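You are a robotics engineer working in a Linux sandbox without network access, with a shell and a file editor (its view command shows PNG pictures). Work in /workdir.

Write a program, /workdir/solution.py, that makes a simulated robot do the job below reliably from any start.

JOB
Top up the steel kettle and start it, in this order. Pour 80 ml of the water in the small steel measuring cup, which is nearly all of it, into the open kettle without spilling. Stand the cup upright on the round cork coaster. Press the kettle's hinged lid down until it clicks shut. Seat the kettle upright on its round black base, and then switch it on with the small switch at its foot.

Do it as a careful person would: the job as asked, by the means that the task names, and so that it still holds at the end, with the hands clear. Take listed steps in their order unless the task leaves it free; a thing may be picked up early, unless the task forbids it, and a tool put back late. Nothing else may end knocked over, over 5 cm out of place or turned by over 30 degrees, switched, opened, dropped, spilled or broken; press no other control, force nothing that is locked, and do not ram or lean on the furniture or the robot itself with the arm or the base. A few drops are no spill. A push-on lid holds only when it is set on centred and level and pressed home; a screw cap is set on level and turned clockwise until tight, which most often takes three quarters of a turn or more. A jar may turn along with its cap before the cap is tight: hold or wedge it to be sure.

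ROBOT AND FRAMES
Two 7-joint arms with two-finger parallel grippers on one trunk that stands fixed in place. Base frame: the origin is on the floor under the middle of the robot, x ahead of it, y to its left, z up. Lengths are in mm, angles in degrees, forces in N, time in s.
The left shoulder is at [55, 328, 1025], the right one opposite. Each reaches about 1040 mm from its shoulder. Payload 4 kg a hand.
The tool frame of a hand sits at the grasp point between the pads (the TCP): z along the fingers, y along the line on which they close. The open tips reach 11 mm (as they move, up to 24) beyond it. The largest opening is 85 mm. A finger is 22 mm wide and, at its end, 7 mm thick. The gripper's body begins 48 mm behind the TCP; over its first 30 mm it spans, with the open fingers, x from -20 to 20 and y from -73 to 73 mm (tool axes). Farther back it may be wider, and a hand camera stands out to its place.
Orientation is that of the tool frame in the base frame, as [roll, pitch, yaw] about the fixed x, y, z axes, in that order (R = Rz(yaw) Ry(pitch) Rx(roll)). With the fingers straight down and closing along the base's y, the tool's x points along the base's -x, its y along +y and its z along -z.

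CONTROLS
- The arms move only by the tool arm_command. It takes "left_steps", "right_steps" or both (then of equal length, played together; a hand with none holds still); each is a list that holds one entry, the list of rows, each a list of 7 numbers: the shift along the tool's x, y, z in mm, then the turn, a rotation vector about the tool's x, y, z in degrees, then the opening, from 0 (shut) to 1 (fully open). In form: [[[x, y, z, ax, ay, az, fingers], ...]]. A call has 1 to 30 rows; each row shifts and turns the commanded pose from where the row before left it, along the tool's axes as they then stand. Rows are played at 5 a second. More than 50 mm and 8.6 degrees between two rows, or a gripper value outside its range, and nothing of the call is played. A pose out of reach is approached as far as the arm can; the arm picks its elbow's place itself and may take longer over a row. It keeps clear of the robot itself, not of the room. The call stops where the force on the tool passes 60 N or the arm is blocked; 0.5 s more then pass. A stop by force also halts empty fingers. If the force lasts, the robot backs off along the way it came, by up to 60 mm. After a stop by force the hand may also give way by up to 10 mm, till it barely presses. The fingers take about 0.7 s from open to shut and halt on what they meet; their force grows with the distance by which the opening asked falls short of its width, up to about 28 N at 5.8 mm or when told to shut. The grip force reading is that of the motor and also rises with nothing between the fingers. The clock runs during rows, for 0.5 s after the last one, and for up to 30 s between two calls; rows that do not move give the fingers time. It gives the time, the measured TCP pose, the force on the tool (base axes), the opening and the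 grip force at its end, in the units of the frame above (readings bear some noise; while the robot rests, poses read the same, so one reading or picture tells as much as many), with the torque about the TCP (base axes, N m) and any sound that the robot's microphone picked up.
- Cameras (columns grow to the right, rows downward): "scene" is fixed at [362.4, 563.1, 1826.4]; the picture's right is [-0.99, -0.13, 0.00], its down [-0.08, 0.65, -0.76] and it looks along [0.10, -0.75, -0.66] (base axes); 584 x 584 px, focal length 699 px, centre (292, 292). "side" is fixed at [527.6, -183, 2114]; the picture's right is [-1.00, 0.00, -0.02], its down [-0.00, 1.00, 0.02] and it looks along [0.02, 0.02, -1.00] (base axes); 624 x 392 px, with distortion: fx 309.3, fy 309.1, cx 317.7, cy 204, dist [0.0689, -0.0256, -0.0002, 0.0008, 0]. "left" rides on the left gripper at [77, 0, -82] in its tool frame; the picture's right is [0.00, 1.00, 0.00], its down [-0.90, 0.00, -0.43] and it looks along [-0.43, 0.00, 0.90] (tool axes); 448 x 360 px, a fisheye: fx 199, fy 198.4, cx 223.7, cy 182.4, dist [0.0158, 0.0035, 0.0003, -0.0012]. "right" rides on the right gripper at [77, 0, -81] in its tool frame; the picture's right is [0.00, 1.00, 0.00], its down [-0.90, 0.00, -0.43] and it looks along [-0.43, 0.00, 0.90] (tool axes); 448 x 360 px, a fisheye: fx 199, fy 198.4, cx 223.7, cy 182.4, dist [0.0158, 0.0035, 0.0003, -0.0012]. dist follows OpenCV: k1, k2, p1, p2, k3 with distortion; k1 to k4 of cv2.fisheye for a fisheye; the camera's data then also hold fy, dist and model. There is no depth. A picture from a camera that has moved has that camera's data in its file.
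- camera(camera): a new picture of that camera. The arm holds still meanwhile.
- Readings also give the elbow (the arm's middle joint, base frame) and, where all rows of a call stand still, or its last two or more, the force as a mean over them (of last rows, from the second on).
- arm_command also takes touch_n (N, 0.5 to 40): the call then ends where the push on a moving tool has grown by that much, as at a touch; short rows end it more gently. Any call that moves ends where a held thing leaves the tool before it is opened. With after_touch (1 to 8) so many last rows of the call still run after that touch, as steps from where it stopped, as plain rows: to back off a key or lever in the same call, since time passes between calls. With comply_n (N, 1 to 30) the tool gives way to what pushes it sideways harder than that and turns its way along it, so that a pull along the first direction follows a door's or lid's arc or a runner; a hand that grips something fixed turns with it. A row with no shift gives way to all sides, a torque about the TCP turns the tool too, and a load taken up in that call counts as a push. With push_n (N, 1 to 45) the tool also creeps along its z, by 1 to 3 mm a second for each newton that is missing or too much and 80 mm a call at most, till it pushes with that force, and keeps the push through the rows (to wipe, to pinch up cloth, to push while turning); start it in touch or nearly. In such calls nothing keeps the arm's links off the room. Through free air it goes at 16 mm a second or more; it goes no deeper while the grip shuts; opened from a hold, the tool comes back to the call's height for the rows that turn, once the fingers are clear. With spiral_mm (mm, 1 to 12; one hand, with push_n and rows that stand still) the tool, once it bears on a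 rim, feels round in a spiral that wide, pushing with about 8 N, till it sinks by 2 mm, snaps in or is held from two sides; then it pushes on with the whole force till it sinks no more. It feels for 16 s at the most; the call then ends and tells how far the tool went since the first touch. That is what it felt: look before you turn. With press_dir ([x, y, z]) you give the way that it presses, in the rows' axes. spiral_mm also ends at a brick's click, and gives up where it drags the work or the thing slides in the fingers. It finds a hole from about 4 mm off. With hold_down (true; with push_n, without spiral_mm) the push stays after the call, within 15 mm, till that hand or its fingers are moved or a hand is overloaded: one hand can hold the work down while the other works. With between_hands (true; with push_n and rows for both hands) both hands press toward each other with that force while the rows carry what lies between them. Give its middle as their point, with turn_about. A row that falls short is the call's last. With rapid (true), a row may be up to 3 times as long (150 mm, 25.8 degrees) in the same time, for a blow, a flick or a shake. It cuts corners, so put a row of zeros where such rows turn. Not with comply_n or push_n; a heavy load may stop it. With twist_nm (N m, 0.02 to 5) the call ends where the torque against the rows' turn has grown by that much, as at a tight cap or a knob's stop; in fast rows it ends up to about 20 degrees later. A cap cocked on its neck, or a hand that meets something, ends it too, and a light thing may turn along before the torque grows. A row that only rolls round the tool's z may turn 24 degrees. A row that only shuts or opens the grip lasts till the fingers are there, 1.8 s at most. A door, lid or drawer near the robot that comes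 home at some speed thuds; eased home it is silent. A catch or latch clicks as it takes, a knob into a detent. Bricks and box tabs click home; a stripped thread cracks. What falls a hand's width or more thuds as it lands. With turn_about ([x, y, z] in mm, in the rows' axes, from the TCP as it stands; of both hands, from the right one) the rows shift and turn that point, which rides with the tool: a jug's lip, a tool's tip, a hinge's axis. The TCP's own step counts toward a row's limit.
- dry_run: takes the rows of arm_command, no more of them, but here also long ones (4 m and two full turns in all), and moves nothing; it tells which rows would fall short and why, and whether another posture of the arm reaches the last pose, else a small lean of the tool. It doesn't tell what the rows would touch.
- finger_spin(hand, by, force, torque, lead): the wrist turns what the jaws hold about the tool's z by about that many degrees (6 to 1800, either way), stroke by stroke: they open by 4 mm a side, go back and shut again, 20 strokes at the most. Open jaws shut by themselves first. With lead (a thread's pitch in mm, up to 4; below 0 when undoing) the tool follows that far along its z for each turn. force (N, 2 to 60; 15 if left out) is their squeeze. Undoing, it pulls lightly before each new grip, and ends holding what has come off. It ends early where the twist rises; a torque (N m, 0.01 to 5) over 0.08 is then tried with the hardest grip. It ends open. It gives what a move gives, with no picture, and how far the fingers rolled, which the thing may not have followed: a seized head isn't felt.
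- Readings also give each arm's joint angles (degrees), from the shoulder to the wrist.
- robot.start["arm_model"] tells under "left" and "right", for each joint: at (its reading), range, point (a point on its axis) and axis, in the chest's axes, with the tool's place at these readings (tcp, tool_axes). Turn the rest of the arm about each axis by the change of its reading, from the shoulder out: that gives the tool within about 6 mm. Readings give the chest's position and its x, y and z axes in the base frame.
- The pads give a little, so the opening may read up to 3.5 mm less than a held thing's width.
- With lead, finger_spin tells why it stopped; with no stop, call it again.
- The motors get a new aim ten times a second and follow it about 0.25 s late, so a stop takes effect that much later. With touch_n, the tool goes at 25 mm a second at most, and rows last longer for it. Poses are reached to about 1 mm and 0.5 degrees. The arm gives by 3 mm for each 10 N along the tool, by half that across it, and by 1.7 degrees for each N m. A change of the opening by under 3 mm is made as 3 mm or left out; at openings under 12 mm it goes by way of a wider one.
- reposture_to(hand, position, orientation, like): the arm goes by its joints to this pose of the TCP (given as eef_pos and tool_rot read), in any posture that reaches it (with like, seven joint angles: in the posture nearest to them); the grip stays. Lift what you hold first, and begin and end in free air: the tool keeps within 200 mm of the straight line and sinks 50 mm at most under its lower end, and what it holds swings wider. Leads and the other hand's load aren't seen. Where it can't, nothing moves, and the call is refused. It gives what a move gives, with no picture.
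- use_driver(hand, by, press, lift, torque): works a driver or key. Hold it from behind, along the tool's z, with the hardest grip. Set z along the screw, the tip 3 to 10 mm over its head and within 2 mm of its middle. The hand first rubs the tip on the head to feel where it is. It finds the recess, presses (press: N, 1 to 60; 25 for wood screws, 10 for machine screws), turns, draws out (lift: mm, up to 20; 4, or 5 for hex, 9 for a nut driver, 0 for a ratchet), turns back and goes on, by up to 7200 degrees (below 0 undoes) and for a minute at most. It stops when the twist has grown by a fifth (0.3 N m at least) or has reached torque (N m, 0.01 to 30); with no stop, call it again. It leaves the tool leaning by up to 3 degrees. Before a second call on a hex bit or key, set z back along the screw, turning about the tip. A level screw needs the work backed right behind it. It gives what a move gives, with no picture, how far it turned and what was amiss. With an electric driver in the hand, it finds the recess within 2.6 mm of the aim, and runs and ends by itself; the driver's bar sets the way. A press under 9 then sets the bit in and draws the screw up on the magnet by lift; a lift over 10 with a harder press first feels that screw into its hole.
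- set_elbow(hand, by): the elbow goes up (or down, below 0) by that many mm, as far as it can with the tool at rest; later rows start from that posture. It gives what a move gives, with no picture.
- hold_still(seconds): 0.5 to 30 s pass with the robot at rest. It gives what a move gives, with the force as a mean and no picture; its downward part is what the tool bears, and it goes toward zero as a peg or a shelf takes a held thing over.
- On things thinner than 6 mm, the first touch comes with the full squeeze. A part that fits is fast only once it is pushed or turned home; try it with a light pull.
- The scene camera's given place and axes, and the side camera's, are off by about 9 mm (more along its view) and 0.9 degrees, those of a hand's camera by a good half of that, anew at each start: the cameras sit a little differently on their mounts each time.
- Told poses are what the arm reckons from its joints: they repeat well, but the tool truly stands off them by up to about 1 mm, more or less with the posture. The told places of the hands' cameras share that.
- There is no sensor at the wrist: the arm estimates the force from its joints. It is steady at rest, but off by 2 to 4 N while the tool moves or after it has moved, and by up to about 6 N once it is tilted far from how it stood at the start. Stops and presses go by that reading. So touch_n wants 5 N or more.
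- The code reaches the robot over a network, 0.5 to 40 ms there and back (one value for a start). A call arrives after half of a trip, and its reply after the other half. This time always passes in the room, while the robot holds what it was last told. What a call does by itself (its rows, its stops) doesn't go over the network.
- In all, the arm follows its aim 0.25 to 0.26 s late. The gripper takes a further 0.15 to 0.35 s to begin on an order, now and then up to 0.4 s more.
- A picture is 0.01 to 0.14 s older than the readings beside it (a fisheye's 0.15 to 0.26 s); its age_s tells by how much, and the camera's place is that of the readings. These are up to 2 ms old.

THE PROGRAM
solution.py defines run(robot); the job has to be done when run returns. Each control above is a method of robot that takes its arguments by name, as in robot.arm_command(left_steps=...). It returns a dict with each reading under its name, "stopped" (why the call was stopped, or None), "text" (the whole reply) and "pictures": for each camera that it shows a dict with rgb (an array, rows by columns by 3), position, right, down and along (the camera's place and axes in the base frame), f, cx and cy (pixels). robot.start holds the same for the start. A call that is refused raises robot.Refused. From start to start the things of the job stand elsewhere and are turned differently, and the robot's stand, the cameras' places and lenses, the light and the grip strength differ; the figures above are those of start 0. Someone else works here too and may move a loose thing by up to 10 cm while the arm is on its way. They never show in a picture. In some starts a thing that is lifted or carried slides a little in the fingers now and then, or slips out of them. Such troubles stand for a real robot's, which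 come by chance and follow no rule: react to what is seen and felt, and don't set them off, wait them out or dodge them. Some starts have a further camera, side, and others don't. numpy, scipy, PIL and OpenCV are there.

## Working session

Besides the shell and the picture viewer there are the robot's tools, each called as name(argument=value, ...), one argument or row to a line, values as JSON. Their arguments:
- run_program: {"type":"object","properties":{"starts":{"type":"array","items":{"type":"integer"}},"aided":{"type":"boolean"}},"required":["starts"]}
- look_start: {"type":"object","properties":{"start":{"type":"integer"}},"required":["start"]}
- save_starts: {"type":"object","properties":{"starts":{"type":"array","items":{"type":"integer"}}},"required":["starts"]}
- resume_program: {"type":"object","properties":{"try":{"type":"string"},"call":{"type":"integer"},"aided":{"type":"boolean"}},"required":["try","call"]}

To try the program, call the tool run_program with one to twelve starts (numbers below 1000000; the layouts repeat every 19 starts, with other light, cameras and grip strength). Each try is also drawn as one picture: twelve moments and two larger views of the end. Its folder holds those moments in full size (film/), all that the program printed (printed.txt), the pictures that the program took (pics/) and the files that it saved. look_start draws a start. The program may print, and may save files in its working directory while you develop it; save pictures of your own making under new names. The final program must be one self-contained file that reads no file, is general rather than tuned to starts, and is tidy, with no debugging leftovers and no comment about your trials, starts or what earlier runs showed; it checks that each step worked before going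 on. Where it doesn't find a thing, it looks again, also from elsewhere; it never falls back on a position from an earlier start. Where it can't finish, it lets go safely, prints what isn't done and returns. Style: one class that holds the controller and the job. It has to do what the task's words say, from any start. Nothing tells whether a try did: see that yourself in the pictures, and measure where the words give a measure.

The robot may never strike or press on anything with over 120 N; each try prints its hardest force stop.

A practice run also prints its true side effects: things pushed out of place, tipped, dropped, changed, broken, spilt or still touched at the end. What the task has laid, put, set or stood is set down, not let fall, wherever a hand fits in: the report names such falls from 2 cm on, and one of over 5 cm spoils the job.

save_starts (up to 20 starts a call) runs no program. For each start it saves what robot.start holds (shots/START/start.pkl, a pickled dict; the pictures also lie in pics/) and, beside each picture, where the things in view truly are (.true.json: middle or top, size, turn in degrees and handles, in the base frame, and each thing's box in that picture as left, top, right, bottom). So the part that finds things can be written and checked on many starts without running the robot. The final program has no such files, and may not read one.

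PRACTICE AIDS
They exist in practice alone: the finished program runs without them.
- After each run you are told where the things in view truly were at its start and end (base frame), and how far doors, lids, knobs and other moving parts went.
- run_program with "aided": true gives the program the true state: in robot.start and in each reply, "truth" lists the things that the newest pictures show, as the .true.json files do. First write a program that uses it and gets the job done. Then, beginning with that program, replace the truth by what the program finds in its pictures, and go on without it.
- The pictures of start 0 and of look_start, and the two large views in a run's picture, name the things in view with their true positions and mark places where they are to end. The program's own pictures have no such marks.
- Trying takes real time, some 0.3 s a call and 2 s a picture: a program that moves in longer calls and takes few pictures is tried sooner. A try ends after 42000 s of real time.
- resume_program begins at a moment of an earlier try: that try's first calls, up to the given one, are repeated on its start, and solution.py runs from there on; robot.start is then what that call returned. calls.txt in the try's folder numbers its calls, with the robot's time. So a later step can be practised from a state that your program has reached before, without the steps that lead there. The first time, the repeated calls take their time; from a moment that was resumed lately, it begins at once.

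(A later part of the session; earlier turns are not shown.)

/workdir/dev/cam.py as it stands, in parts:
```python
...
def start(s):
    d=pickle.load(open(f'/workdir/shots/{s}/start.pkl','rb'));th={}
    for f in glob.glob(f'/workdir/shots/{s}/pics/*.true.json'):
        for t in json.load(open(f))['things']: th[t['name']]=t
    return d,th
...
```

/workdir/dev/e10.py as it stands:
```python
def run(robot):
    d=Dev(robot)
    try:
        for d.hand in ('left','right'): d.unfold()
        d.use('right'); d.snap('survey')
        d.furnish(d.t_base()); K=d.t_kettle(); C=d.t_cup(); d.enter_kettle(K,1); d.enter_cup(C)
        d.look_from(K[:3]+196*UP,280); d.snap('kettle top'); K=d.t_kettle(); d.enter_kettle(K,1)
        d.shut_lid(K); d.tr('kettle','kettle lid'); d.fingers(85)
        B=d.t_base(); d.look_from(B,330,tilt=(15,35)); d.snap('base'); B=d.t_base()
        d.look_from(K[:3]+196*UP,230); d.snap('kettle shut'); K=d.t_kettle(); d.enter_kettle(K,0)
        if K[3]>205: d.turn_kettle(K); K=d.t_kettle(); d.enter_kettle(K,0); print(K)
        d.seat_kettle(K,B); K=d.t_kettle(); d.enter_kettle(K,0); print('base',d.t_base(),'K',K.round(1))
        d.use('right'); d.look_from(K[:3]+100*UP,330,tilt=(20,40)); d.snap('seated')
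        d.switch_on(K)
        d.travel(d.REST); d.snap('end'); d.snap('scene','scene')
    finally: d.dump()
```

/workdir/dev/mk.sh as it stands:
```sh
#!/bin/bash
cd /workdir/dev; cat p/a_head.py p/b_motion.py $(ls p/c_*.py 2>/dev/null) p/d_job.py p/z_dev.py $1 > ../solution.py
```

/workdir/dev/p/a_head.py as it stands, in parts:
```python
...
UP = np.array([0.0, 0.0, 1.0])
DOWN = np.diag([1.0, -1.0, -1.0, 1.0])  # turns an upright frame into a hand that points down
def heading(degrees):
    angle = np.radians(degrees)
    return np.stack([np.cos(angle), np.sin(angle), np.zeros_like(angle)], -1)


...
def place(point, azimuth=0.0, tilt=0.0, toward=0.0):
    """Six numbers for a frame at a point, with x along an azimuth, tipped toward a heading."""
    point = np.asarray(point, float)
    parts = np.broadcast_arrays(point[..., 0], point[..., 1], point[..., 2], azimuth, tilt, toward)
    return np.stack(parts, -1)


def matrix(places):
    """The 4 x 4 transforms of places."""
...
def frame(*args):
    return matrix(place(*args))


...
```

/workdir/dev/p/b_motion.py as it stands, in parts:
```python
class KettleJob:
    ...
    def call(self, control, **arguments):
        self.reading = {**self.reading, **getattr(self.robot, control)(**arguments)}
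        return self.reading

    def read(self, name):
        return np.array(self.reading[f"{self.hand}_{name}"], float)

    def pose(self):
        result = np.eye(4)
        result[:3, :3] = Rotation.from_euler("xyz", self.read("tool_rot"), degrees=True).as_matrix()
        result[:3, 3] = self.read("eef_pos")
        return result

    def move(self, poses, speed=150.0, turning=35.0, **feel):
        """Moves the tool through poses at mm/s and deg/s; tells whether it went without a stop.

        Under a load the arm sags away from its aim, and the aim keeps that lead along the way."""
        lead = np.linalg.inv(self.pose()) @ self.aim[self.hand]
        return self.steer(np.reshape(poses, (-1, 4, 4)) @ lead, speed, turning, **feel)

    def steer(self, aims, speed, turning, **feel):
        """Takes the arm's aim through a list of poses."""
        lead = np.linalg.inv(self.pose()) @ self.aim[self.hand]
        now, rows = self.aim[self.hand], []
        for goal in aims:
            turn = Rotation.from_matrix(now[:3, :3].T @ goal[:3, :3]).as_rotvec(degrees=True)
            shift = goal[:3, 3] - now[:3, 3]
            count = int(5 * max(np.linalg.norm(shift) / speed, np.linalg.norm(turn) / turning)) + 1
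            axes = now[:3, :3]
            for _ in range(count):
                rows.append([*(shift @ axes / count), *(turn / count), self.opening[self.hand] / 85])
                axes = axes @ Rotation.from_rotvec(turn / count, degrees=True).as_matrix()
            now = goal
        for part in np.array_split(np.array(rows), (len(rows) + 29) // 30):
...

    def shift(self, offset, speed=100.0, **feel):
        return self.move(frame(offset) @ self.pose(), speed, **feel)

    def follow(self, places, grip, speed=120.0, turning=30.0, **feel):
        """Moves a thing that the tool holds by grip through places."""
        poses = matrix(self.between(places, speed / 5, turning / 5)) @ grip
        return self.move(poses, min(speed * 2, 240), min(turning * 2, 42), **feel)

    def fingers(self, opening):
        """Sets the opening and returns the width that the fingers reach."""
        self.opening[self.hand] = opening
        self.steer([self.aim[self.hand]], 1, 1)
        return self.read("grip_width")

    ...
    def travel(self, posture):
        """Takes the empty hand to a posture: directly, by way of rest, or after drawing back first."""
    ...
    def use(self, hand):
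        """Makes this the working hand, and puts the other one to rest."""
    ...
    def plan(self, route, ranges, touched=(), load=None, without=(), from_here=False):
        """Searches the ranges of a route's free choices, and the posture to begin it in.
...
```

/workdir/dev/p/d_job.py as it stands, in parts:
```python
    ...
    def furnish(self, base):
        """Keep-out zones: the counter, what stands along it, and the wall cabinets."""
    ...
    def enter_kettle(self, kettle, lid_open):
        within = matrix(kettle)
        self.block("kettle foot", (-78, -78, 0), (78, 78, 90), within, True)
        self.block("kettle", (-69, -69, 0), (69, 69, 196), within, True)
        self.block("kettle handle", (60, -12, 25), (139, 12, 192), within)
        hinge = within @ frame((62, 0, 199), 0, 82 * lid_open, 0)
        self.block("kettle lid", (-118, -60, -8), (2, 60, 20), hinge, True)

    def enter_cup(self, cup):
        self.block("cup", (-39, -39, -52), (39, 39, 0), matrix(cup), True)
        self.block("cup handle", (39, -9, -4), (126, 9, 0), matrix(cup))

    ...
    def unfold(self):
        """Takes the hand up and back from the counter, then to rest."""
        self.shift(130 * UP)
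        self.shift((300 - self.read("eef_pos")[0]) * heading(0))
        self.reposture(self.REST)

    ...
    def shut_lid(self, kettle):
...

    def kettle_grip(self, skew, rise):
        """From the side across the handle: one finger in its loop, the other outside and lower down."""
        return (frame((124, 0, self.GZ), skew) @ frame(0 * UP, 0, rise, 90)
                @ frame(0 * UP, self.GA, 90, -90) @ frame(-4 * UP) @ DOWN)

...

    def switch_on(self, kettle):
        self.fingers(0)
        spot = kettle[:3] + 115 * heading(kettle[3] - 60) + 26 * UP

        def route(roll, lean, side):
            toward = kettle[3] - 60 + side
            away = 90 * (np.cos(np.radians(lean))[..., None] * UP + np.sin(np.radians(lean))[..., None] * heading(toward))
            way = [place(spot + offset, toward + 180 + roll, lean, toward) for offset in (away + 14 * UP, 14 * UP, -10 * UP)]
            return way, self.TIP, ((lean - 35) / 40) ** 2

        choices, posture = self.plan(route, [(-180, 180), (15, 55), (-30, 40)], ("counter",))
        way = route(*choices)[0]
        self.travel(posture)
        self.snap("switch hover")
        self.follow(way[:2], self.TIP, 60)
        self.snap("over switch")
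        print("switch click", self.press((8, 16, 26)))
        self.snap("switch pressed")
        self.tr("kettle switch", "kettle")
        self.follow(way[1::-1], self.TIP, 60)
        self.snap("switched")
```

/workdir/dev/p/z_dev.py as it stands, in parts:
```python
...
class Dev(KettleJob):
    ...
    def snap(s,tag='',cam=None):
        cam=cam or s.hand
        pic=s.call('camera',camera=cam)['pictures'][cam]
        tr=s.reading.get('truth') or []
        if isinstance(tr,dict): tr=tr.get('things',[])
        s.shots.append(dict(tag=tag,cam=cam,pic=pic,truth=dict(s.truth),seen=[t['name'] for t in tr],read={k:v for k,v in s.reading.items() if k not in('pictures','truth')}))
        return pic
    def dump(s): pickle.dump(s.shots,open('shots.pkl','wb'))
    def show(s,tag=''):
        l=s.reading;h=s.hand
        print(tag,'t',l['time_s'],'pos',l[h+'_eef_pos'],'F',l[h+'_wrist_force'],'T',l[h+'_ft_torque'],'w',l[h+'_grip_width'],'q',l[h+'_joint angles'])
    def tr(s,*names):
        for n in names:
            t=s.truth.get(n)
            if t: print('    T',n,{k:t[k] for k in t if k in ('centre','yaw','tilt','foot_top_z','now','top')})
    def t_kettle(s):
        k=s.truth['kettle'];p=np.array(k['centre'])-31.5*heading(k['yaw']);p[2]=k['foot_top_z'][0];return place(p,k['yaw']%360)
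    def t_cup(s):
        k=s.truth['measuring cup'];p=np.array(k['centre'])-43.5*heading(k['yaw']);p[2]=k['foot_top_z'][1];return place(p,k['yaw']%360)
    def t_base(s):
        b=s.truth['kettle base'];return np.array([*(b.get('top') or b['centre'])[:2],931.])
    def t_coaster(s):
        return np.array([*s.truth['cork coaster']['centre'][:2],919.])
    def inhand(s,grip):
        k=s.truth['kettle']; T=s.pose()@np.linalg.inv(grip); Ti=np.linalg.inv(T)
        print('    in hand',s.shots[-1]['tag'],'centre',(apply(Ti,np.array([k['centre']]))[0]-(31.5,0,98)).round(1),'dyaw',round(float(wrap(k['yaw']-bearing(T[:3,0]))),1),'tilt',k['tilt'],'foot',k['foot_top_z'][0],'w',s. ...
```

```bash
cd /workdir && python - <<'EOF'
s=open('dev/p/d_job.py').read()
a=s.index('    def kettle_grip(self'); b=s.index('    def switch_on(self')
new='''    GZ, GA, GW, GD = 106, 40, 64, 10

    def kettle_grip(self, skew, rise):
        """From the side across the handle: one finger in its loop, the other outside and lower down."""
        return (frame((125, 0, self.GZ), skew) @ frame(0 * UP, 0, rise, 90)
                @ frame(0 * UP, self.GA, 90, -90) @ frame(-self.GD * UP) @ DOWN)

    def turn_kettle(self, kettle):
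        """Turns the kettle where it stands, so that its handle points to the right."""
        self.fingers(55)

        def route(azimuth, lean):
            above = kettle[:3] + 70 * UP
            return ([place(above, kettle[3]), kettle, place(kettle[:3], azimuth), place(above, azimuth)],
                    frame((98, 0, 182), 180, lean, 0) @ DOWN, ((azimuth - 272) / 20) ** 2)

        choices, posture = self.plan(route, [(262, 280), (5, 40)], ("counter",), self.KETTLE_POINTS, "kettle")
        (above, down, turned, clear), grip, _ = route(*choices)
        self.enter_kettle(kettle, 0)
        self.travel(posture)
        self.snap("kturn hover")
        self.follow([above, down], grip, touch_n=12)
        print("turn grip", self.fingers(0))
        self.follow([down, turned], grip, turning=20)
        self.fingers(55)
        self.follow([turned, clear], grip)
        self.snap("kturned")

    def carrying_way(self, kettle, base, azimuth, early):
        height = base[2] + 40
        lifted = place((*kettle[:2], height), kettle[3])
        way = [place((max(kettle[0], base[0] - back), base[1] - 4, height), kettle[3] + (azimuth - kettle[3]) * share)
               for back, share in ((230, early), (120, (3 + early) / 4))]
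        return [kettle, lifted] + way + [place((*base[:2], height), azimuth), place(base, azimuth)]

    def seat_kettle(self, kettle, base):
        self.use("right")
        self.fingers(85)

        def route(skew, rise, azimuth, early):
            grip = self.kettle_grip(skew, rise)
            back = place(-65 * (matrix(kettle) @ grip)[..., :3, 2])
            return ([kettle + back + place(110 * UP), kettle + back] + self.carrying_way(kettle, base, azimuth, early),
                    grip, (skew / 30) ** 2 + (rise / 40) ** 2 + ((azimuth - 222) / 20) ** 2)

        choices, posture = self.plan(route, [(10, 18), (14, 22), (208, 232), (0, 1)], ("counter",), self.KETTLE_POINTS, ("kettle", "cup"))
        (above, before, *way), grip, _ = route(*choices)
        self.travel(posture)
        self.follow([above, before], grip)
        self.snap("kettle hover"); self.tr("kettle")
        self.follow([before, kettle], grip, touch_n=12)
        self.snap("kettle open"); self.inhand(grip)
        print("kettle grip", self.fingers(self.GW), self.read("finger_force"))
        self.snap("kettle grip"); self.inhand(grip)
        while not self.follow(way[:2], grip, 30): pass
        self.show("lifted"); print(self.read("finger_force"))
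        self.snap("kettle lifted"); self.inhand(grip)
        if self.truth['kettle']['tilt'] > 5 or self.truth['kettle']['foot_top_z'][0] < 940:
            self.snap('scene', 'scene')
            raise RuntimeError
        self.follow(way[1:4], grip, 70, 20)
        self.snap("kettle front"); self.inhand(grip)
        self.follow(way[3:5], grip, 70, 20)
        self.follow(way[4:5], grip, 20)
        self.show("over base")
        self.snap("over base"); self.inhand(grip)
        self.shift(-50 * UP, 10, touch_n=11)
        self.show("down")
        self.snap("on base"); self.inhand(grip)
        self.fingers(85)
        self.snap("released"); self.inhand(grip)
        self.move(self.pose() @ frame(-65 * UP), 60)
        self.shift(110 * UP)
        self.snap("retreated"); self.tr("kettle")

'''
s=s[:a]+new+s[b:]
open('dev/p/d_job.py','w').write(s)
s=open('dev/e10.py').read()
s=s.replace("if K[3]>205:","if K[3]<258:")
open('dev/e10.py','w').write(s)
s=open('dev/p/b_motion.py').read()
old=s[s.index('    def move(self'):s.index('    def shift(self')]
new='''    def move(self, poses, speed=150.0, turning=35.0, **feel):
        """Moves the tool through poses at mm/s and deg/s; tells whether it went without a stop."""
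        now, rows = self.aim[self.hand], []
        for goal in np.reshape(poses, (-1, 4, 4)):
            turn = Rotation.from_matrix(now[:3, :3].T @ goal[:3, :3]).as_rotvec(degrees=True)
            shift = goal[:3, 3] - now[:3, 3]
            count = int(5 * max(np.linalg.norm(shift) / speed, np.linalg.norm(turn) / turning)) + 1
            axes = now[:3, :3]
            for _ in range(count):
                rows.append([*(shift @ axes / count), *(turn / count), self.opening[self.hand] / 85])
                axes = axes @ Rotation.from_rotvec(turn / count, degrees=True).as_matrix()
            now = goal
        for part in np.array_split(np.array(rows), (len(rows) + 29) // 30):
            if self.call("arm_command", **{self.hand + "_steps": [part.tolist()]}, **feel)["stopped"]:
                self.aim[self.hand] = self.pose()
                return False
        self.aim[self.hand] = now
        return True

'''
s=s.replace(old,new).replace("self.steer([self.aim[self.hand]], 1, 1)","self.move(self.aim[self.hand])")
open('dev/p/b_motion.py','w').write(s)
s=open('dev/p/z_dev.py').read()
s=s.replace("'handtilt',","'ff',s.read('finger_force'),'handtilt',")
open('dev/p/z_dev.py','w').write(s)
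EOF
dev/mk.sh e10.py
```

```text
(no output)
```

run_program(
  starts=[14,11],
  aided=true,
)

```text
start 14: the program crashed; ended at 108 s after 55 calls; force stops 0; side effects: none; picture: runs/018_start14/film.png
truly, at the start (base frame, mm): measuring cup middle [458.0, -100.0, 940.0], turned -180.0 degrees; kettle middle [464.0, -310.0, 1012.0], turned -118.0 degrees; cork coaster middle [519.0, 25.0, 916.0], turned 39.0 degrees; kettle lid middle [455.0, -329.0, 1170.0], turned to 81.9 degrees (shut 0.0, open 82.0); kettle base top [791.0, -366.0, 931.0], turned 180.0 degrees; kettle switch middle [368.0, -286.0, 936.0], turned to -0.0 degrees (shut 0.0, open 14.0); knotted salt sachet middle [475.0, 485.0, 955.0], turned 180.0 degrees; broccoli floret middle [682.0, 187.0, 1052.0], turned -104.0 degrees; blender base dial middle [667.0, -182.0, 984.0], turned to 0.0 degrees (shut 0.0, open 140.0); broccoli floret middle [702.0, 208.0, 1008.0], turned -107.0 degrees; broccoli floret middle [683.0, 151.0, 1013.0], turned -31.0 degrees; broccoli floret middle [741.0, 216.0, 1027.0], turned 177.0 degrees; broccoli floret middle [725.0, 164.0, 1038.0], turned 90.0 degrees; broccoli floret middle [712.0, 116.0, 1032.0], turned -129.0 degrees; crumpled freezer bag middle [570.0, 640.0, 931.0], turned 180.0 degrees; broccoli floret middle [700.0, 107.0, 988.0], turned 165.0 degrees
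truly, at the end (base frame, mm): measuring cup middle [458.0, -100.0, 940.0], turned -180.0 degrees; kettle middle [495.0, -325.0, 1012.0], turned -57.0 degrees; cork coaster middle [519.0, 25.0, 916.0], turned 39.0 degrees; kettle lid middle [480.0, -302.0, 1113.0], turned to -0.0 degrees (shut 0.0, open 82.0); kettle base top [791.0, -366.0, 931.0], turned 180.0 degrees; kettle switch middle [427.0, -398.0, 936.0], turned to 0.0 degrees (shut 0.0, open 14.0); blender base dial middle [667.0, -182.0, 984.0], turned to 0.0 degrees (shut 0.0, open 140.0); toaster cancel button middle [691.0, -611.0, 951.0], slid to -0.0 (shut 0.0, open 2.0); coffee maker brew button middle [410.0, -700.0, 1186.0], slid to -0.0 (shut 0.0, open 3.0); kettle base middle [791.0, -366.0, 925.0], turned -150.0 degrees; toaster browning dial middle [686.0, -671.0, 951.0], turned to 100.0 degrees (shut 0.0, open 250.0); coffee carafe middle [461.0, -763.0, 1042.0], turned 138.0 degrees; blender base middle [765.0, -165.0, 996.0], turned -80.0 degrees; toaster lever middle [790.0, -645.0, 1035.0], slid to -0.0 (shut 0.0, open 74.0); toaster middle [807.0, -645.0, 1006.0], turned -92.0 degrees; knotted salt sachet middle [475.0, 485.0, 955.0], turned 180.0 degrees
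truly, parts that move: kettle lid turns from 0 (shut) to 82 (open) degrees: 81.9 at the start, -0 to 81.9 on the way, -0 at the end; kettle switch turns from 0 (shut) to 14 (open) degrees: -0 at the start, -0 to -0 on the way, 0 at the end; blender base dial turns from 0 (shut) to 140 (open) degrees: 0 at the start, 0 to 0 on the way, 0 at the end; coffee maker brew button slides from 0 (shut) to 3 (open) mm: -0 at the start, -0 to -0 on the way, -0 at the end; coffee maker lid turns from 0 (shut) to 100 (open) degrees: -0 at the start, -0 to -0 on the way, -0 at the end; toaster lever slides from 0 (shut) to 74 (open) mm: -0 at the start, -0 to -0 on the way, -0 at the end; toaster browning dial turns from 0 (shut) to 250 (open) degrees: 100 at the start, 100 to 100 on the way, 100 at the end; toaster cancel button slides from 0 (shut) to 2 (open) mm: -0 at the start, -0 to -0 on the way, -0 at the end
plan cost 0.54 [ 18.  39.   5. -17.] q0 [ 39. -10.  68.  81. -28.  91.  89.] spare 13.0 6 {'kettle lid': 23}
   travel [0.26 0.02 0.02 0.02]
  STOP arm_command stopped in row 17 (right hand): the force on the tool changed by as much as was asked; the commanded pose now lies on the row's line, as far along as the tool got
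   heard: click
press t 47.4 pos [483.9, -273.9, 1164.8] F [-1.4, 0.7, 0.1] T [-0.07, -0.23, 0.05] w 0.0 q [39.6, 15.1, 48.9, 71.7, -15.3, 94.6, 69.1]
lid click True
    T kettle {'centre': [464.0, -310.0, 1012.0], 'yaw': -118.0, 'tilt': 0, 'foot_top_z': [914.0, 1110.0]}
    T kettle lid {'centre': [478.0, -285.0, 1113.0], 'now': -0.0}
  plan cost 0.06 [-25.  15. 205.] q0 [ -0.  21.   4.  74.   2.  48. -25.] spare 69.0 6 {}
   travel [0.36 0.15 0.01 0.15]
  plan cost 0.02 [  5.   7. 187.] q0 [  3. -14.  -3.  94.  -1.  68.   0.] spare 49.0 6 {}
   travel [0.01 0.01 0.   0.01]
  plan cost 0.29 [272.   5.] q0 [-10.   7.   0.  77.  -5.  94.  72.] spare 18.0 6 {}
   travel [0.24 0.   0.16 0.16]
turn grip 23.4
[ 479.4502492 -282.5047976  914.         271.           0.
    0.       ]
  plan cost 2.66 [ 17.  21. 215.   1.] q0 [-117.   -8.  -47.  131.  101.  -80. -106.] spare 2.0 4 {'left appliances': 14, 'right appliances': 23}
   travel [19.04  0.13  0.19  0.16]
    T kettle {'centre': [480.0, -314.0, 1012.0], 'yaw': -89.0, 'tilt': 0, 'foot_top_z': [914.0, 1110.0]}
    in hand kettle open centre [ 0.1 -1.  -0. ] dyaw -0.1 tilt 0 foot 914.0 w 85.0 ff 0.0 handtilt 0.3
kettle grip 61.2 16.7
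    in hand kettle grip centre [ 0.4 -0.5  3.6] dyaw 0.6 tilt 2 foot 912.0 w 61.2 ff 16.7 handtilt 1.8
  STOP arm_command stopped in row 2 (right hand): the held thing left the tool; the commanded pose is now the measured one
lifted t 108.2 pos [491.4, -404.4, 1073.1] F [0.0, -1.6, 1.3] T [-0.02, -0.1, 0.52] w 64.8 q [-93.1, 12.6, -52.9, 137.5, 81.0, -47.4, -84.4]
0.0
    in hand kettle lifted centre [ 11.4  13.6 -56.8] dyaw 32.2 tilt 0 foot 914.0 w 64.8 ff 0.0 handtilt 0.1
Traceback (most recent call last):
  File "solution.py", line 650, in run
    d.seat_kettle(K,B); K=d.t_kettle(); d.enter_kettle(K,0); print('base',d.t_base(),'K',K.round(1))
    ~~~~~~~~~~~~~^^^^^
  File "solution.py", line 547, in seat_kettle
    raise RuntimeError
RuntimeError

start 11: the program crashed; ended at 99 s after 49 calls; force stops 0; side effects: kettle is still touched; picture: runs/018_start11/film.png
truly, at the start (base frame, mm): measuring cup middle [567.0, -194.0, 940.0], turned 164.0 degrees; kettle middle [503.0, -381.0, 1012.0], turned 172.0 degrees; cork coaster middle [513.0, -21.0, 916.0], turned -149.0 degrees; kettle lid middle [481.0, -379.0, 1170.0], turned to 81.9 degrees (shut 0.0, open 82.0); kettle base top [841.0, -366.0, 931.0], turned 180.0 degrees; kettle switch middle [493.0, -282.0, 936.0], turned to -0.0 degrees (shut 0.0, open 14.0); knotted salt sachet middle [525.0, 485.0, 955.0], turned 180.0 degrees; broccoli floret middle [732.0, 187.0, 1052.0], turned -104.0 degrees; blender base dial middle [717.0, -182.0, 984.0], turned to 0.0 degrees (shut 0.0, open 140.0); broccoli floret middle [752.0, 208.0, 1008.0], turned -107.0 degrees; broccoli floret middle [733.0, 151.0, 1013.0], turned -31.0 degrees; crumpled freezer bag middle [620.0, 640.0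, 931.0], turned 180.0 degrees; broccoli floret middle [775.0, 164.0, 1038.0], turned 90.0 degrees; broccoli floret middle [791.0, 216.0, 1027.0], turned 177.0 degrees
truly, at the end (base frame, mm): measuring cup middle [567.0, -194.0, 940.0], turned 164.0 degrees; kettle middle [589.0, -439.0, 1028.0], turned -127.0 degrees; cork coaster middle [513.0, -21.0, 916.0], turned -149.0 degrees; kettle lid middle [627.0, -419.0, 1124.0], turned to -0.0 degrees (shut 0.0, open 82.0); kettle base top [841.0, -366.0, 931.0], turned 180.0 degrees; kettle switch middle [485.0, -397.0, 973.0], turned to 0.0 degrees (shut 0.0, open 14.0); toaster cancel button middle [741.0, -611.0, 951.0], slid to -0.0 (shut 0.0, open 2.0); toaster browning dial middle [736.0, -671.0, 951.0], turned to 100.0 degrees (shut 0.0, open 250.0); toaster lever middle [840.0, -645.0, 1035.0], slid to -0.0 (shut 0.0, open 74.0); coffee maker middle [541.0, -811.0, 1084.0], turned -158.0 degrees; toaster middle [857.0, -645.0, 1006.0], turned -92.0 degrees; coffee maker lid middle [543.0, -813.0, 1262.0], turned to -0.0 degrees (shut 0.0, open 100.0); kettle base middle [841.0, -366.0, 925.0], turned -150.0 degrees; blender base dial middle [717.0, -182.0, 984.0], turned to 0.0 degrees (shut 0.0, open 140.0); knotted salt sachet middle [525.0, 485.0, 955.0], turned 180.0 degrees; blender base middle [815.0, -165.0, 996.0], turned -80.0 degrees
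truly, parts that move: kettle lid turns from 0 (shut) to 82 (open) degrees: 81.9 at the start, -0 to 81.9 on the way, -0 at the end; kettle switch turns from 0 (shut) to 14 (open) degrees: -0 at the start, -0 to -0 on the way, 0 at the end; blender base dial turns from 0 (shut) to 140 (open) degrees: 0 at the start, 0 to 0 on the way, 0 at the end; coffee maker brew button slides from 0 (shut) to 3 (open) mm: -0 at the start, -0 to -0 on the way, -0 at the end; coffee maker lid turns from 0 (shut) to 100 (open) degrees: -0 at the start, -0 to -0 on the way, -0 at the end; toaster cancel button slides from 0 (shut) to 2 (open) mm: -0 at the start, -0 to -0 on the way, -0 at the end; toaster browning dial turns from 0 (shut) to 250 (open) degrees: 100 at the start, 100 to 100 on the way, 100 at the end; toaster lever slides from 0 (shut) to 74 (open) mm: -0 at the start, -0 to -0 on the way, -0 at the end
spare 31.0 6 {}
   travel [0.04 0.   0.04 0.04]
  plan cost 0.38 [-2. 36.  5.  1.] q0 [  1. -18.   4.  91.   4.  72.  -6.] spare 13.0 6 {'kettle lid': 23}
   travel [0.1  0.07 0.02 0.07]
  STOP arm_command stopped in row 18 (right hand): the force on the tool changed by as much as was asked; the commanded pose now lies on the row's line, as far along as the tool got
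   heard: click
press t 41.1 pos [544.5, -386.6, 1166.4] F [-0.2, -0.7, 0.8] T [-0.02, -0.06, -0.1] w 0.0 q [-2.3, 20.5, 8.1, 59.3, -3.5, 94.8, 0.1]
lid click True
    T kettle {'centre': [503.0, -381.0, 1012.0], 'yaw': 172.0, 'tilt': 0, 'foot_top_z': [914.0, 1110.0]}
    T kettle lid {'centre': [531.0, -386.0, 1113.0], 'now': -0.0}
  plan cost 0.07 [-25.  15. 202.] q0 [  0.  27.   4.  65.   3.  50. -26.] spare 63.0 4 {}
   travel [0.25 0.21 0.01 0.21]
  plan cost 0.02 [ -7.   6. 178.] q0 [-0. -6.  6. 87.  1. 67. -1.] spare 50.0 6 {}
   travel [0.02 0.01 0.   0.01]
  plan cost 0.41 [270.   5.] q0 [-7.  5. -0. 79.  0. 91. -2.] spare 10.0 6 {}
   travel [0.18 0.   0.15 0.15]
turn grip 23.8
[ 535.  -387.5  914.   270.     0.     0. ]
  plan cost 1.70 [ 10.  22. 217.   0.] q0 [ -90.    5.  -32.  121.   99.  -59. -111.] spare 13.0 4 {'left appliances': 14, 'right appliances': 22}
   travel [33.45  0.24  0.2   0.24]
    T kettle {'centre': [535.0, -419.0, 1012.0], 'yaw': -90.0, 'tilt': 0, 'foot_top_z': [914.0, 1110.0]}
    in hand kettle open centre [-0.7  1.6 -0.1] dyaw 1.1 tilt 0 foot 914.0 w 85.3 ff 0.0 handtilt 0.2
  STOP arm_command stopped in row 1 (right hand): the held thing left the tool; the commanded pose is now the measured one
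kettle grip 69.8 1.9
    in hand kettle grip centre [-1.3  1.7 -0. ] dyaw 2.1 tilt 0 foot 914.0 w 69.8 ff 1.9 handtilt 0.2
lifted t 99.3 pos [544.3, -510.8, 1074.1] F [-0.2, -0.5, -2.4] T [-0.57, 0.37, 0.22] w 64.8 q [-75.2, 17.9, -32.0, 125.0, 81.4, -44.0, -89.4]
2.9
    in hand kettle lifted centre [ 18.9  54.1 -41.2] dyaw -37.4 tilt 12 foot 907.0 w 64.8 ff 2.9 handtilt 0.6
Traceback (most recent call last):
  File "solution.py", line 650, in run
    d.seat_kettle(K,B); K=d.t_kettle(); d.enter_kettle(K,0); print('base',d.t_base(),'K',K.round(1))
    ~~~~~~~~~~~~~^^^^^
  File "solution.py", line 547, in seat_kettle
    raise RuntimeError
RuntimeError
```

```bash
cd /workdir && cat dev/sh.py | head -20; python dev/sh.py 018_start11 3 1.2 "kettle hover" "kettle open" "kettle grip" "kettle lifted" scene; cp dev/a.jpg dev/b.jpg;  python dev/sh.py 018_start14 3 1.2 "kettle hover" "kettle open" "kettle grip" "kettle lifted" scene
```

```text
import sys,pickle,cv2,numpy as np,glob
# usage: sh.py run cols scale tag[,crop x0 y0 x1 y1] ...
run=glob.glob('/workdir/runs/'+sys.argv[1]+'*')[0]; cols=int(sys.argv[2]); sc=float(sys.argv[3])
S=pickle.load(open(run+'/shots.pkl','rb')); ims=[]
for a in sys.argv[4:]:
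    t,*c=a.split(','); 
    for s in ([S[int(t)]] if t.lstrip('-').isdigit() else [s for s in S if s['tag']==t]):
        im=s['pic']['rgb'][...,::-1]
        if c: x0,y0,x1,y1=map(int,c); im=im[y0:y1,x0:x1]
        im=cv2.resize(im,None,fx=sc,fy=sc,interpolation=cv2.INTER_CUBIC); cv2.putText(im,s['tag'],(3,14),0,0.5,(0,255,255),1); ims.append(im)
H=max(i.shape[0] for i in ims);W=max(i.shape[1] for i in ims);t=[]
for i in ims: a=np.zeros((H,W,3),np.uint8);a[:i.shape[0],:i.shape[1]]=i;t.append(a)
while len(t)%cols:t.append(np.zeros((H,W,3),np.uint8))
cv2.imwrite('/workdir/dev/a.jpg',np.vstack([np.hstack(t[k:k+cols]) for k in range(0,len(t),cols)]),[1,93])
```

View /workdir/dev/b.jpg

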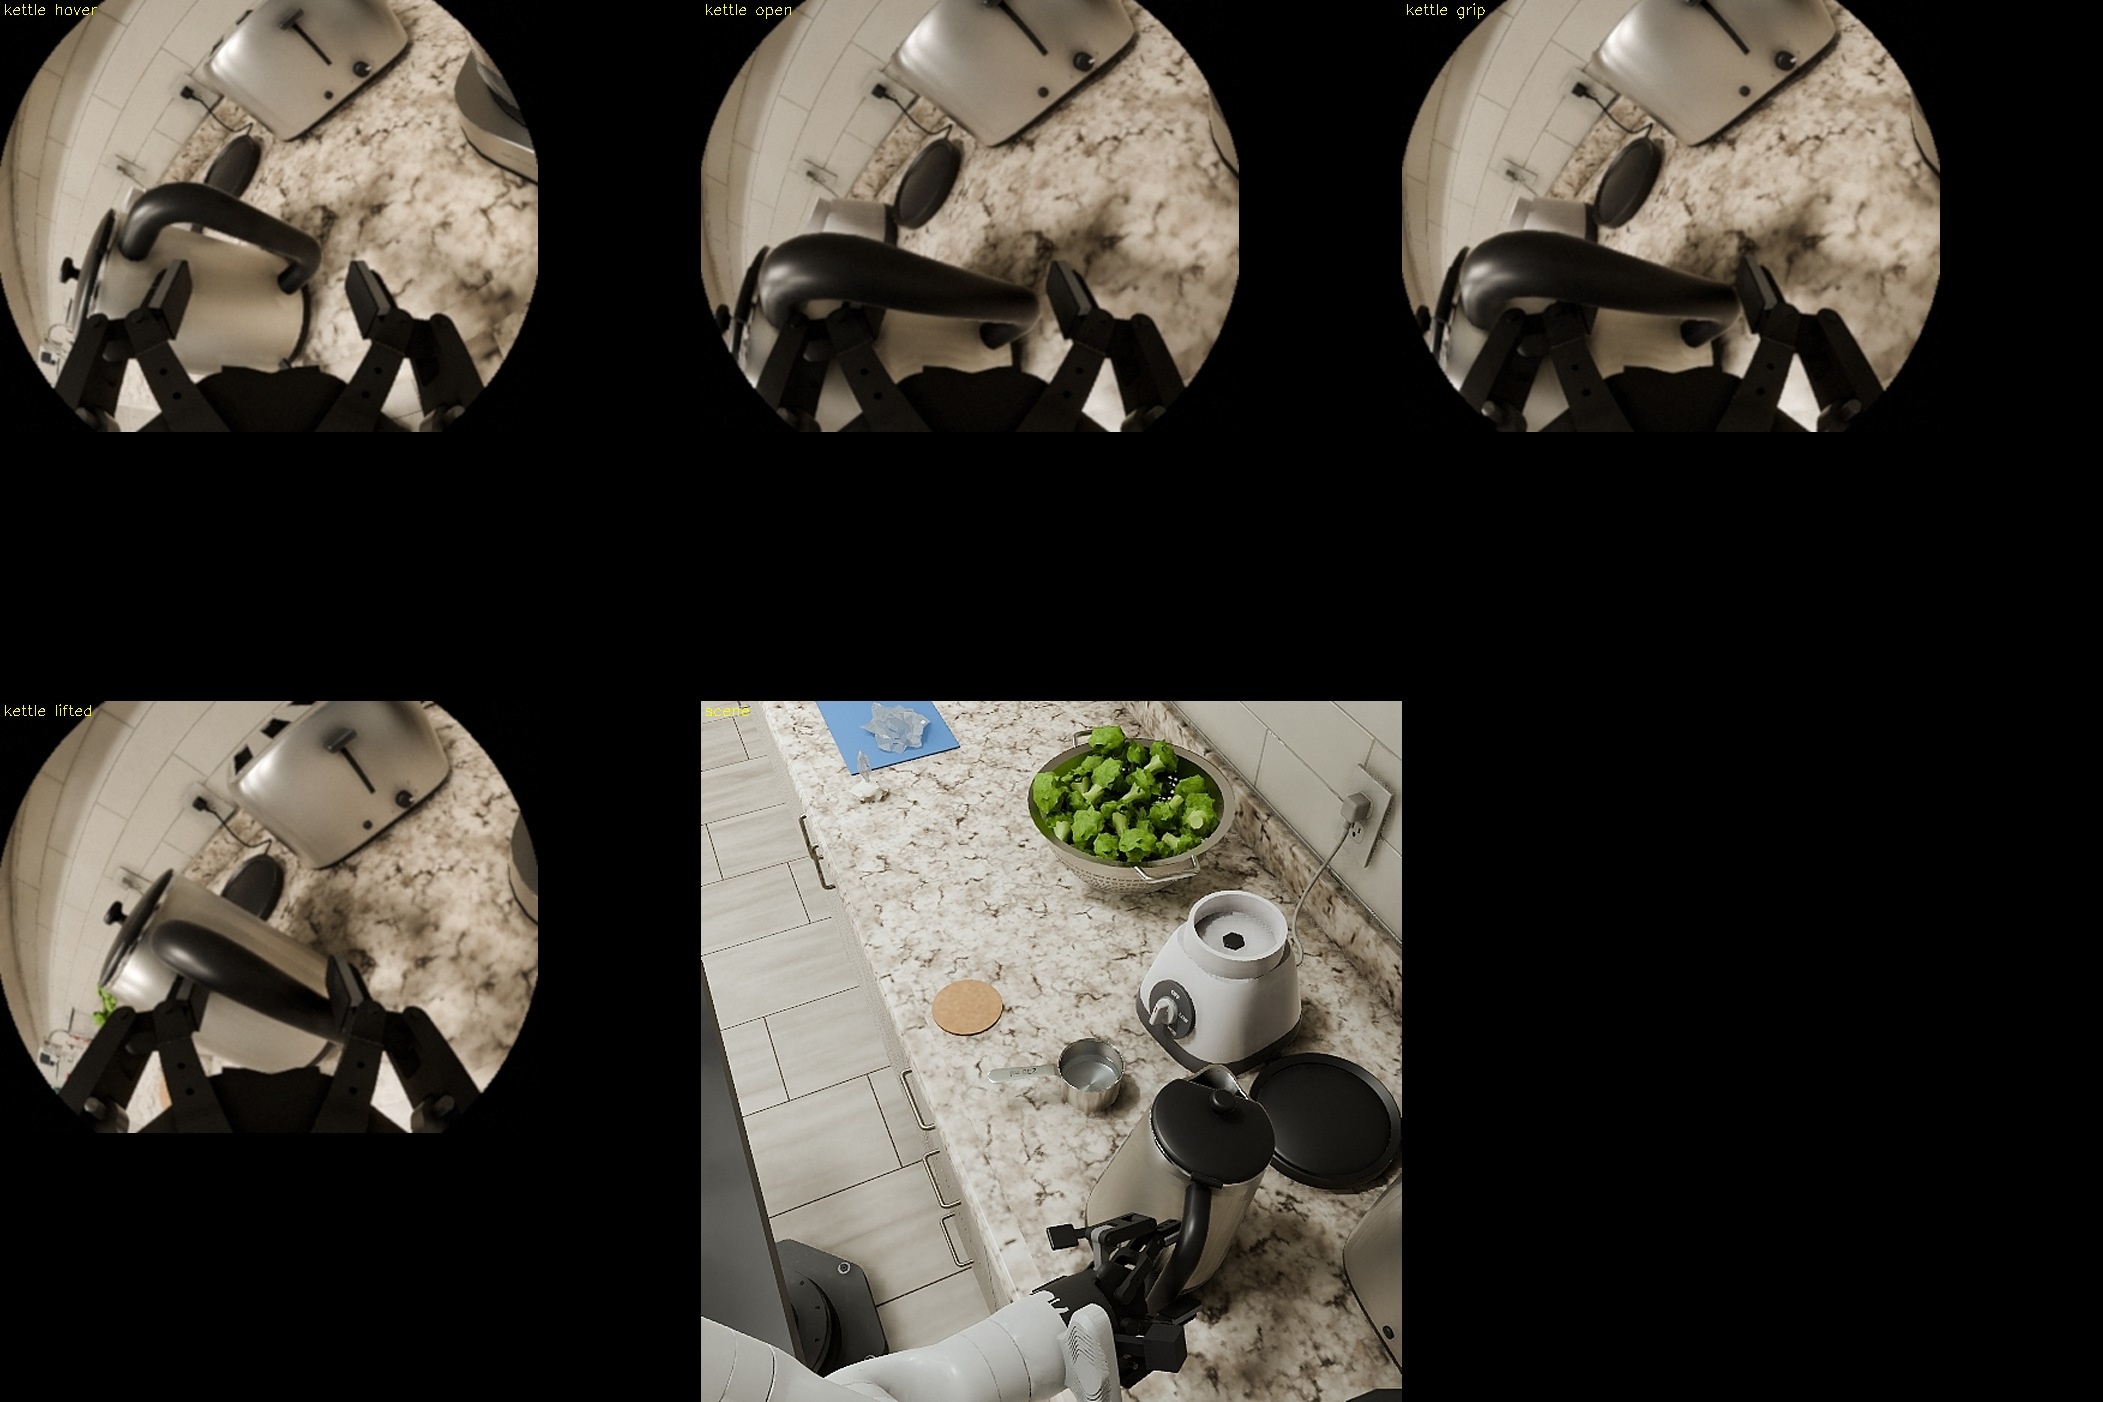

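```bash
cd /workdir && cat > dev/offk.py <<'EOF'
import sys,time; sys.path.insert(0,'dev')
from cam import start
src=''.join(open('dev/p/'+f).read() for f in ('a_head.py','b_motion.py','d_job.py','z_dev.py')); exec(src)
class R: pass
hand='right'
for st in map(int,sys.argv[1:]):
  for skew,rise in ((0,0),(0,10),(8,12)):
    d,t=start(st); r=R(); r.start=d; j=Dev(r); j.truth=t
    base=j.t_base(); j.furnish(base); kettle=j.t_kettle(); j.enter_kettle(kettle,0); j.hand=hand; j.use(hand); j.opening[hand]=75
    j.enter_cup(place(j.t_coaster()+52*UP,100))
    print(st,'K',kettle[[0,1,3]].round(),skew,rise,end='')
    self=j
    def route(H, azimuth, early, high, ahead):
        K=place(kettle[:3],H); grip=self.kettle_grip(skew, rise)
        back = place(-55 * (matrix(K) @ grip)[..., :3, 2])
        top=base[2]*UP+np.multiply.outer(high,UP)
        flat=np.array([1,1,0.])
        w=[K, place(kettle[:3]*flat+top,H), place(base*flat+top-np.multiply.outer(ahead,heading(0)), H+(azimuth-H)*early), place(base*flat+top-np.multiply.outer(ahead*0.6,heading(0)), azimuth), place(base+40*UP,azimuth), place(base,azimuth)]
        return ([K + back + place(130 * UP), K + back]+w, grip, ((azimuth - 222) / 20) ** 2+(high/400)**2)
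    try:
        choices, posture = self.plan(route, [(250,320), (208, 232), (0, 1),(40,220),(60,200)], ("counter",), self.KETTLE_POINTS, ("kettle",))
    except RuntimeError as e: pass
EOF
python dev/offk.py 5 14 2 8 11 7
```

```text
5 K [ 470. -350.  180.] 0 0  plan cost 1.65 [293. 215.   0. 148. 116.] q0 [-66.  20.  -3. 129.  88. -88. -81.] spare 11.0 4 {'left appliances': 14, 'right appliances': 16, 'corner': 27}
5 K [ 470. -350.  180.] 0 10  plan cost 1.48 [292. 215.   1. 127. 120.] q0 [-91.  13. -32. 125.  96. -72. -95.] spare 11.0 4 {'left appliances': 13, 'right appliances': 23}
5 K [ 470. -350.  180.] 8 12  plan cost 1.50 [281. 216.   0.  70. 130.] q0 [-106.   11.  -44.  126.   99.  -71.  -98.] spare 8.0 4 {'left appliances': 14, 'right appliances': 16}
14 K [ 479. -282.  242.] 0 0  plan cost 1.40 [305. 214.   0.  87. 157.] q0 [-60.  22. -10. 125.  88. -85. -82.] spare 10.0 4 {'left appliances': 14, 'right appliances': 19}
14 K [ 479. -282.  242.] 0 10  plan cost 1.29 [302. 217.   1.  92. 164.] q0 [-77.  15. -30. 122.  95. -71. -96.] spare 13.0 4 {'left appliances': 14, 'right appliances': 16}
14 K [ 479. -282.  242.] 8 12  plan cost 1.27 [293. 214.   1.  97. 145.] q0 [-95.  15. -47. 122. 100. -67. -99.] spare 13.0 4 {'left appliances': 14, 'right appliances': 22}
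2 K [ 542. -255.  184.] 0 0  plan cost 1.31 [305. 215.   1. 172. 101.] q0 [-48.  25.  -9. 121.  80. -78. -83.] spare 20.0 4 {'left appliances': 14, 'right appliances': 17}
2 K [ 542. -255.  184.] 0 10  plan cost 1.25 [310. 216.   0. 101. 185.] q0 [ -35.   20.    6.  111.   90.  -78. -100.] spare 11.0 4 {'left appliances': 13, 'right appliances': 19}
2 K [ 542. -255.  184.] 8 12  plan cost 1.31 [297. 216.   0.  59. 183.] q0 [ -72.   20.  -37.  115.   96.  -61. -101.] spare 8.0 4 {'left appliances': 14, 'right appliances': 18}
8 K [ 520. -400.  180.] 0 0  plan cost 1.19 [285. 214.   0.  55. 133.] q0 [-80.  24. -23. 126.  81. -74. -80.] spare 13.0 4 {'left appliances': 14, 'right appliances': 20}
8 K [ 520. -400.  180.] 0 10  plan cost 1.09 [287. 216.   1.  57. 108.] q0 [-55.  15.   7. 120.  88. -76. -97.] spare 16.0 4 {'left appliances': 13, 'right appliances': 20}
8 K [ 520. -400.  180.] 8 12  plan cost 1.09 [277. 216.   1.  44.  97.] q0 [-82.  13. -22. 120.  93. -68. -99.] spare 16.0 4 {'left appliances': 14, 'right appliances': 17}
11 K [ 534. -385.  172.] 0 0  plan cost 1.34 [284. 213.   0.  50. 136.] q0 [-70.  21. -15. 128.  76. -76. -79.] spare 12.0 4 {'left appliances': 14, 'right appliances': 22, 'corner': 32}
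11 K [ 534. -385.  172.] 0 10  plan cost 1.20 [283. 214.   0.  42. 157.] q0 [-61.  11.  -4. 124.  83. -68. -94.] spare 12.0 4 {'left appliances': 14, 'right appliances': 25}
11 K [ 534. -385.  172.] 8 12  plan cost 1.23 [276. 215.   1.  40.  97.] q0 [-93.  13. -38. 122.  90. -61. -98.] spare 13.0 4 {'left appliances': 14, 'right appliances': 20}
7 K [ 478. -296.  202.] 0 0  plan cost 1.37 [305. 215.   1. 157. 137.] q0 [-53.  23.   2. 124.  89. -90. -83.] spare 14.0 4 {'left appliances': 14, 'right appliances': 16}
7 K [ 478. -296.  202.] 0 10  plan cost 1.17 [304. 215.   0.  97. 158.] q0 [-61.  15.  -9. 119.  96. -79. -97.] spare 14.0 4 {'left appliances': 14, 'right appliances': 21}
7 K [ 478. -296.  202.] 8 12  plan cost 1.30 [293. 216.   1.  91. 161.] q0 [-46.  11.  13. 122.  97. -83. -98.] spare 10.0 4 {'left appliances': 14, 'right appliances': 17}
```

```bash
cd /workdir && python - <<'EOF'
s=open('dev/p/d_job.py').read()
s=s.replace("((azimuth - 272) / 20) ** 2)","((azimuth - 298) / 20) ** 2)").replace("[(262, 280), (5, 40)]","[(290, 305), (5, 40)]")
open('dev/p/d_job.py','w').write(s)
s=open('dev/p/b_motion.py').read()
s=s.replace("        self.move(self.aim[self.hand])\n","        any(self.move(self.aim[self.hand]) for _ in range(3))\n")
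open('dev/p/b_motion.py','w').write(s)
EOF
cat > dev/e12.py <<'EOF'
def run(robot):
    d=Dev(robot); d.verbose=False
    try:
        for d.hand in ('left','right'): d.unfold()
        d.use('right'); d.snap('survey')
        d.furnish(d.t_base()); K=d.t_kettle(); C=d.t_cup(); d.enter_kettle(K,1); d.enter_cup(C)
        d.shut_lid(K); d.turn_kettle(K); K=d.t_kettle(); d.enter_kettle(K,0); d.fingers(85)
        first=True
        for GA,GZ,GD,rise,under in ((40,112,2,0,2),(48,112,0,0,2.5),(48,112,0,10,2.5),(48,125,0,10,4),(55,118,0,10,4),(55,118,0,20,4),(48,112,0,20,3)):
            d.GA,d.GZ,d.GD=GA,GZ,GD; grip=d.kettle_grip(0,rise); K=d.t_kettle()
            back=place(-55*(matrix(K)@grip)[:3,2])
            if first:
                _,q=d.plan(lambda u:([K+back+place(130*UP),K+back,K,K+place(80*UP)],grip,0*u),[(0,1)],("counter",),None,("kettle","cup")); d.travel(q); first=False
            d.follow([K+back],grip); d.follow([K+back,K],grip,60)
            weq=(25.1+22*np.cos(np.radians(GA)))/np.sin(np.radians(GA))
            print('== GA',GA,'GZ',GZ,'rise',rise,'weq %.1f'%weq)
            d.fingers(weq-under); d.snap('grip'); d.inhand(grip)
            up=K+place(45*UP)
            any(d.follow([up],grip,20) for _ in range(3)); d.snap('lifted'); d.inhand(grip)
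            if d.truth['kettle']['foot_top_z'][0]>925:
                d.follow([up,up+place(np.array([40,0,30.]),-12),up],grip,80,20); d.call('hold_still',seconds=5); d.snap('moved'); d.inhand(grip)
            dz=d.truth['kettle']['centre'][2]-1012
            d.shift(-(dz+1)*UP,15); d.fingers(85); d.snap('down'); d.inhand(grip)
            d.move(d.pose()@frame(-55*UP),60); d.snap('back')
    finally: d.dump()
EOF
dev/mk.sh e12.py
```

```text
(no output)
```

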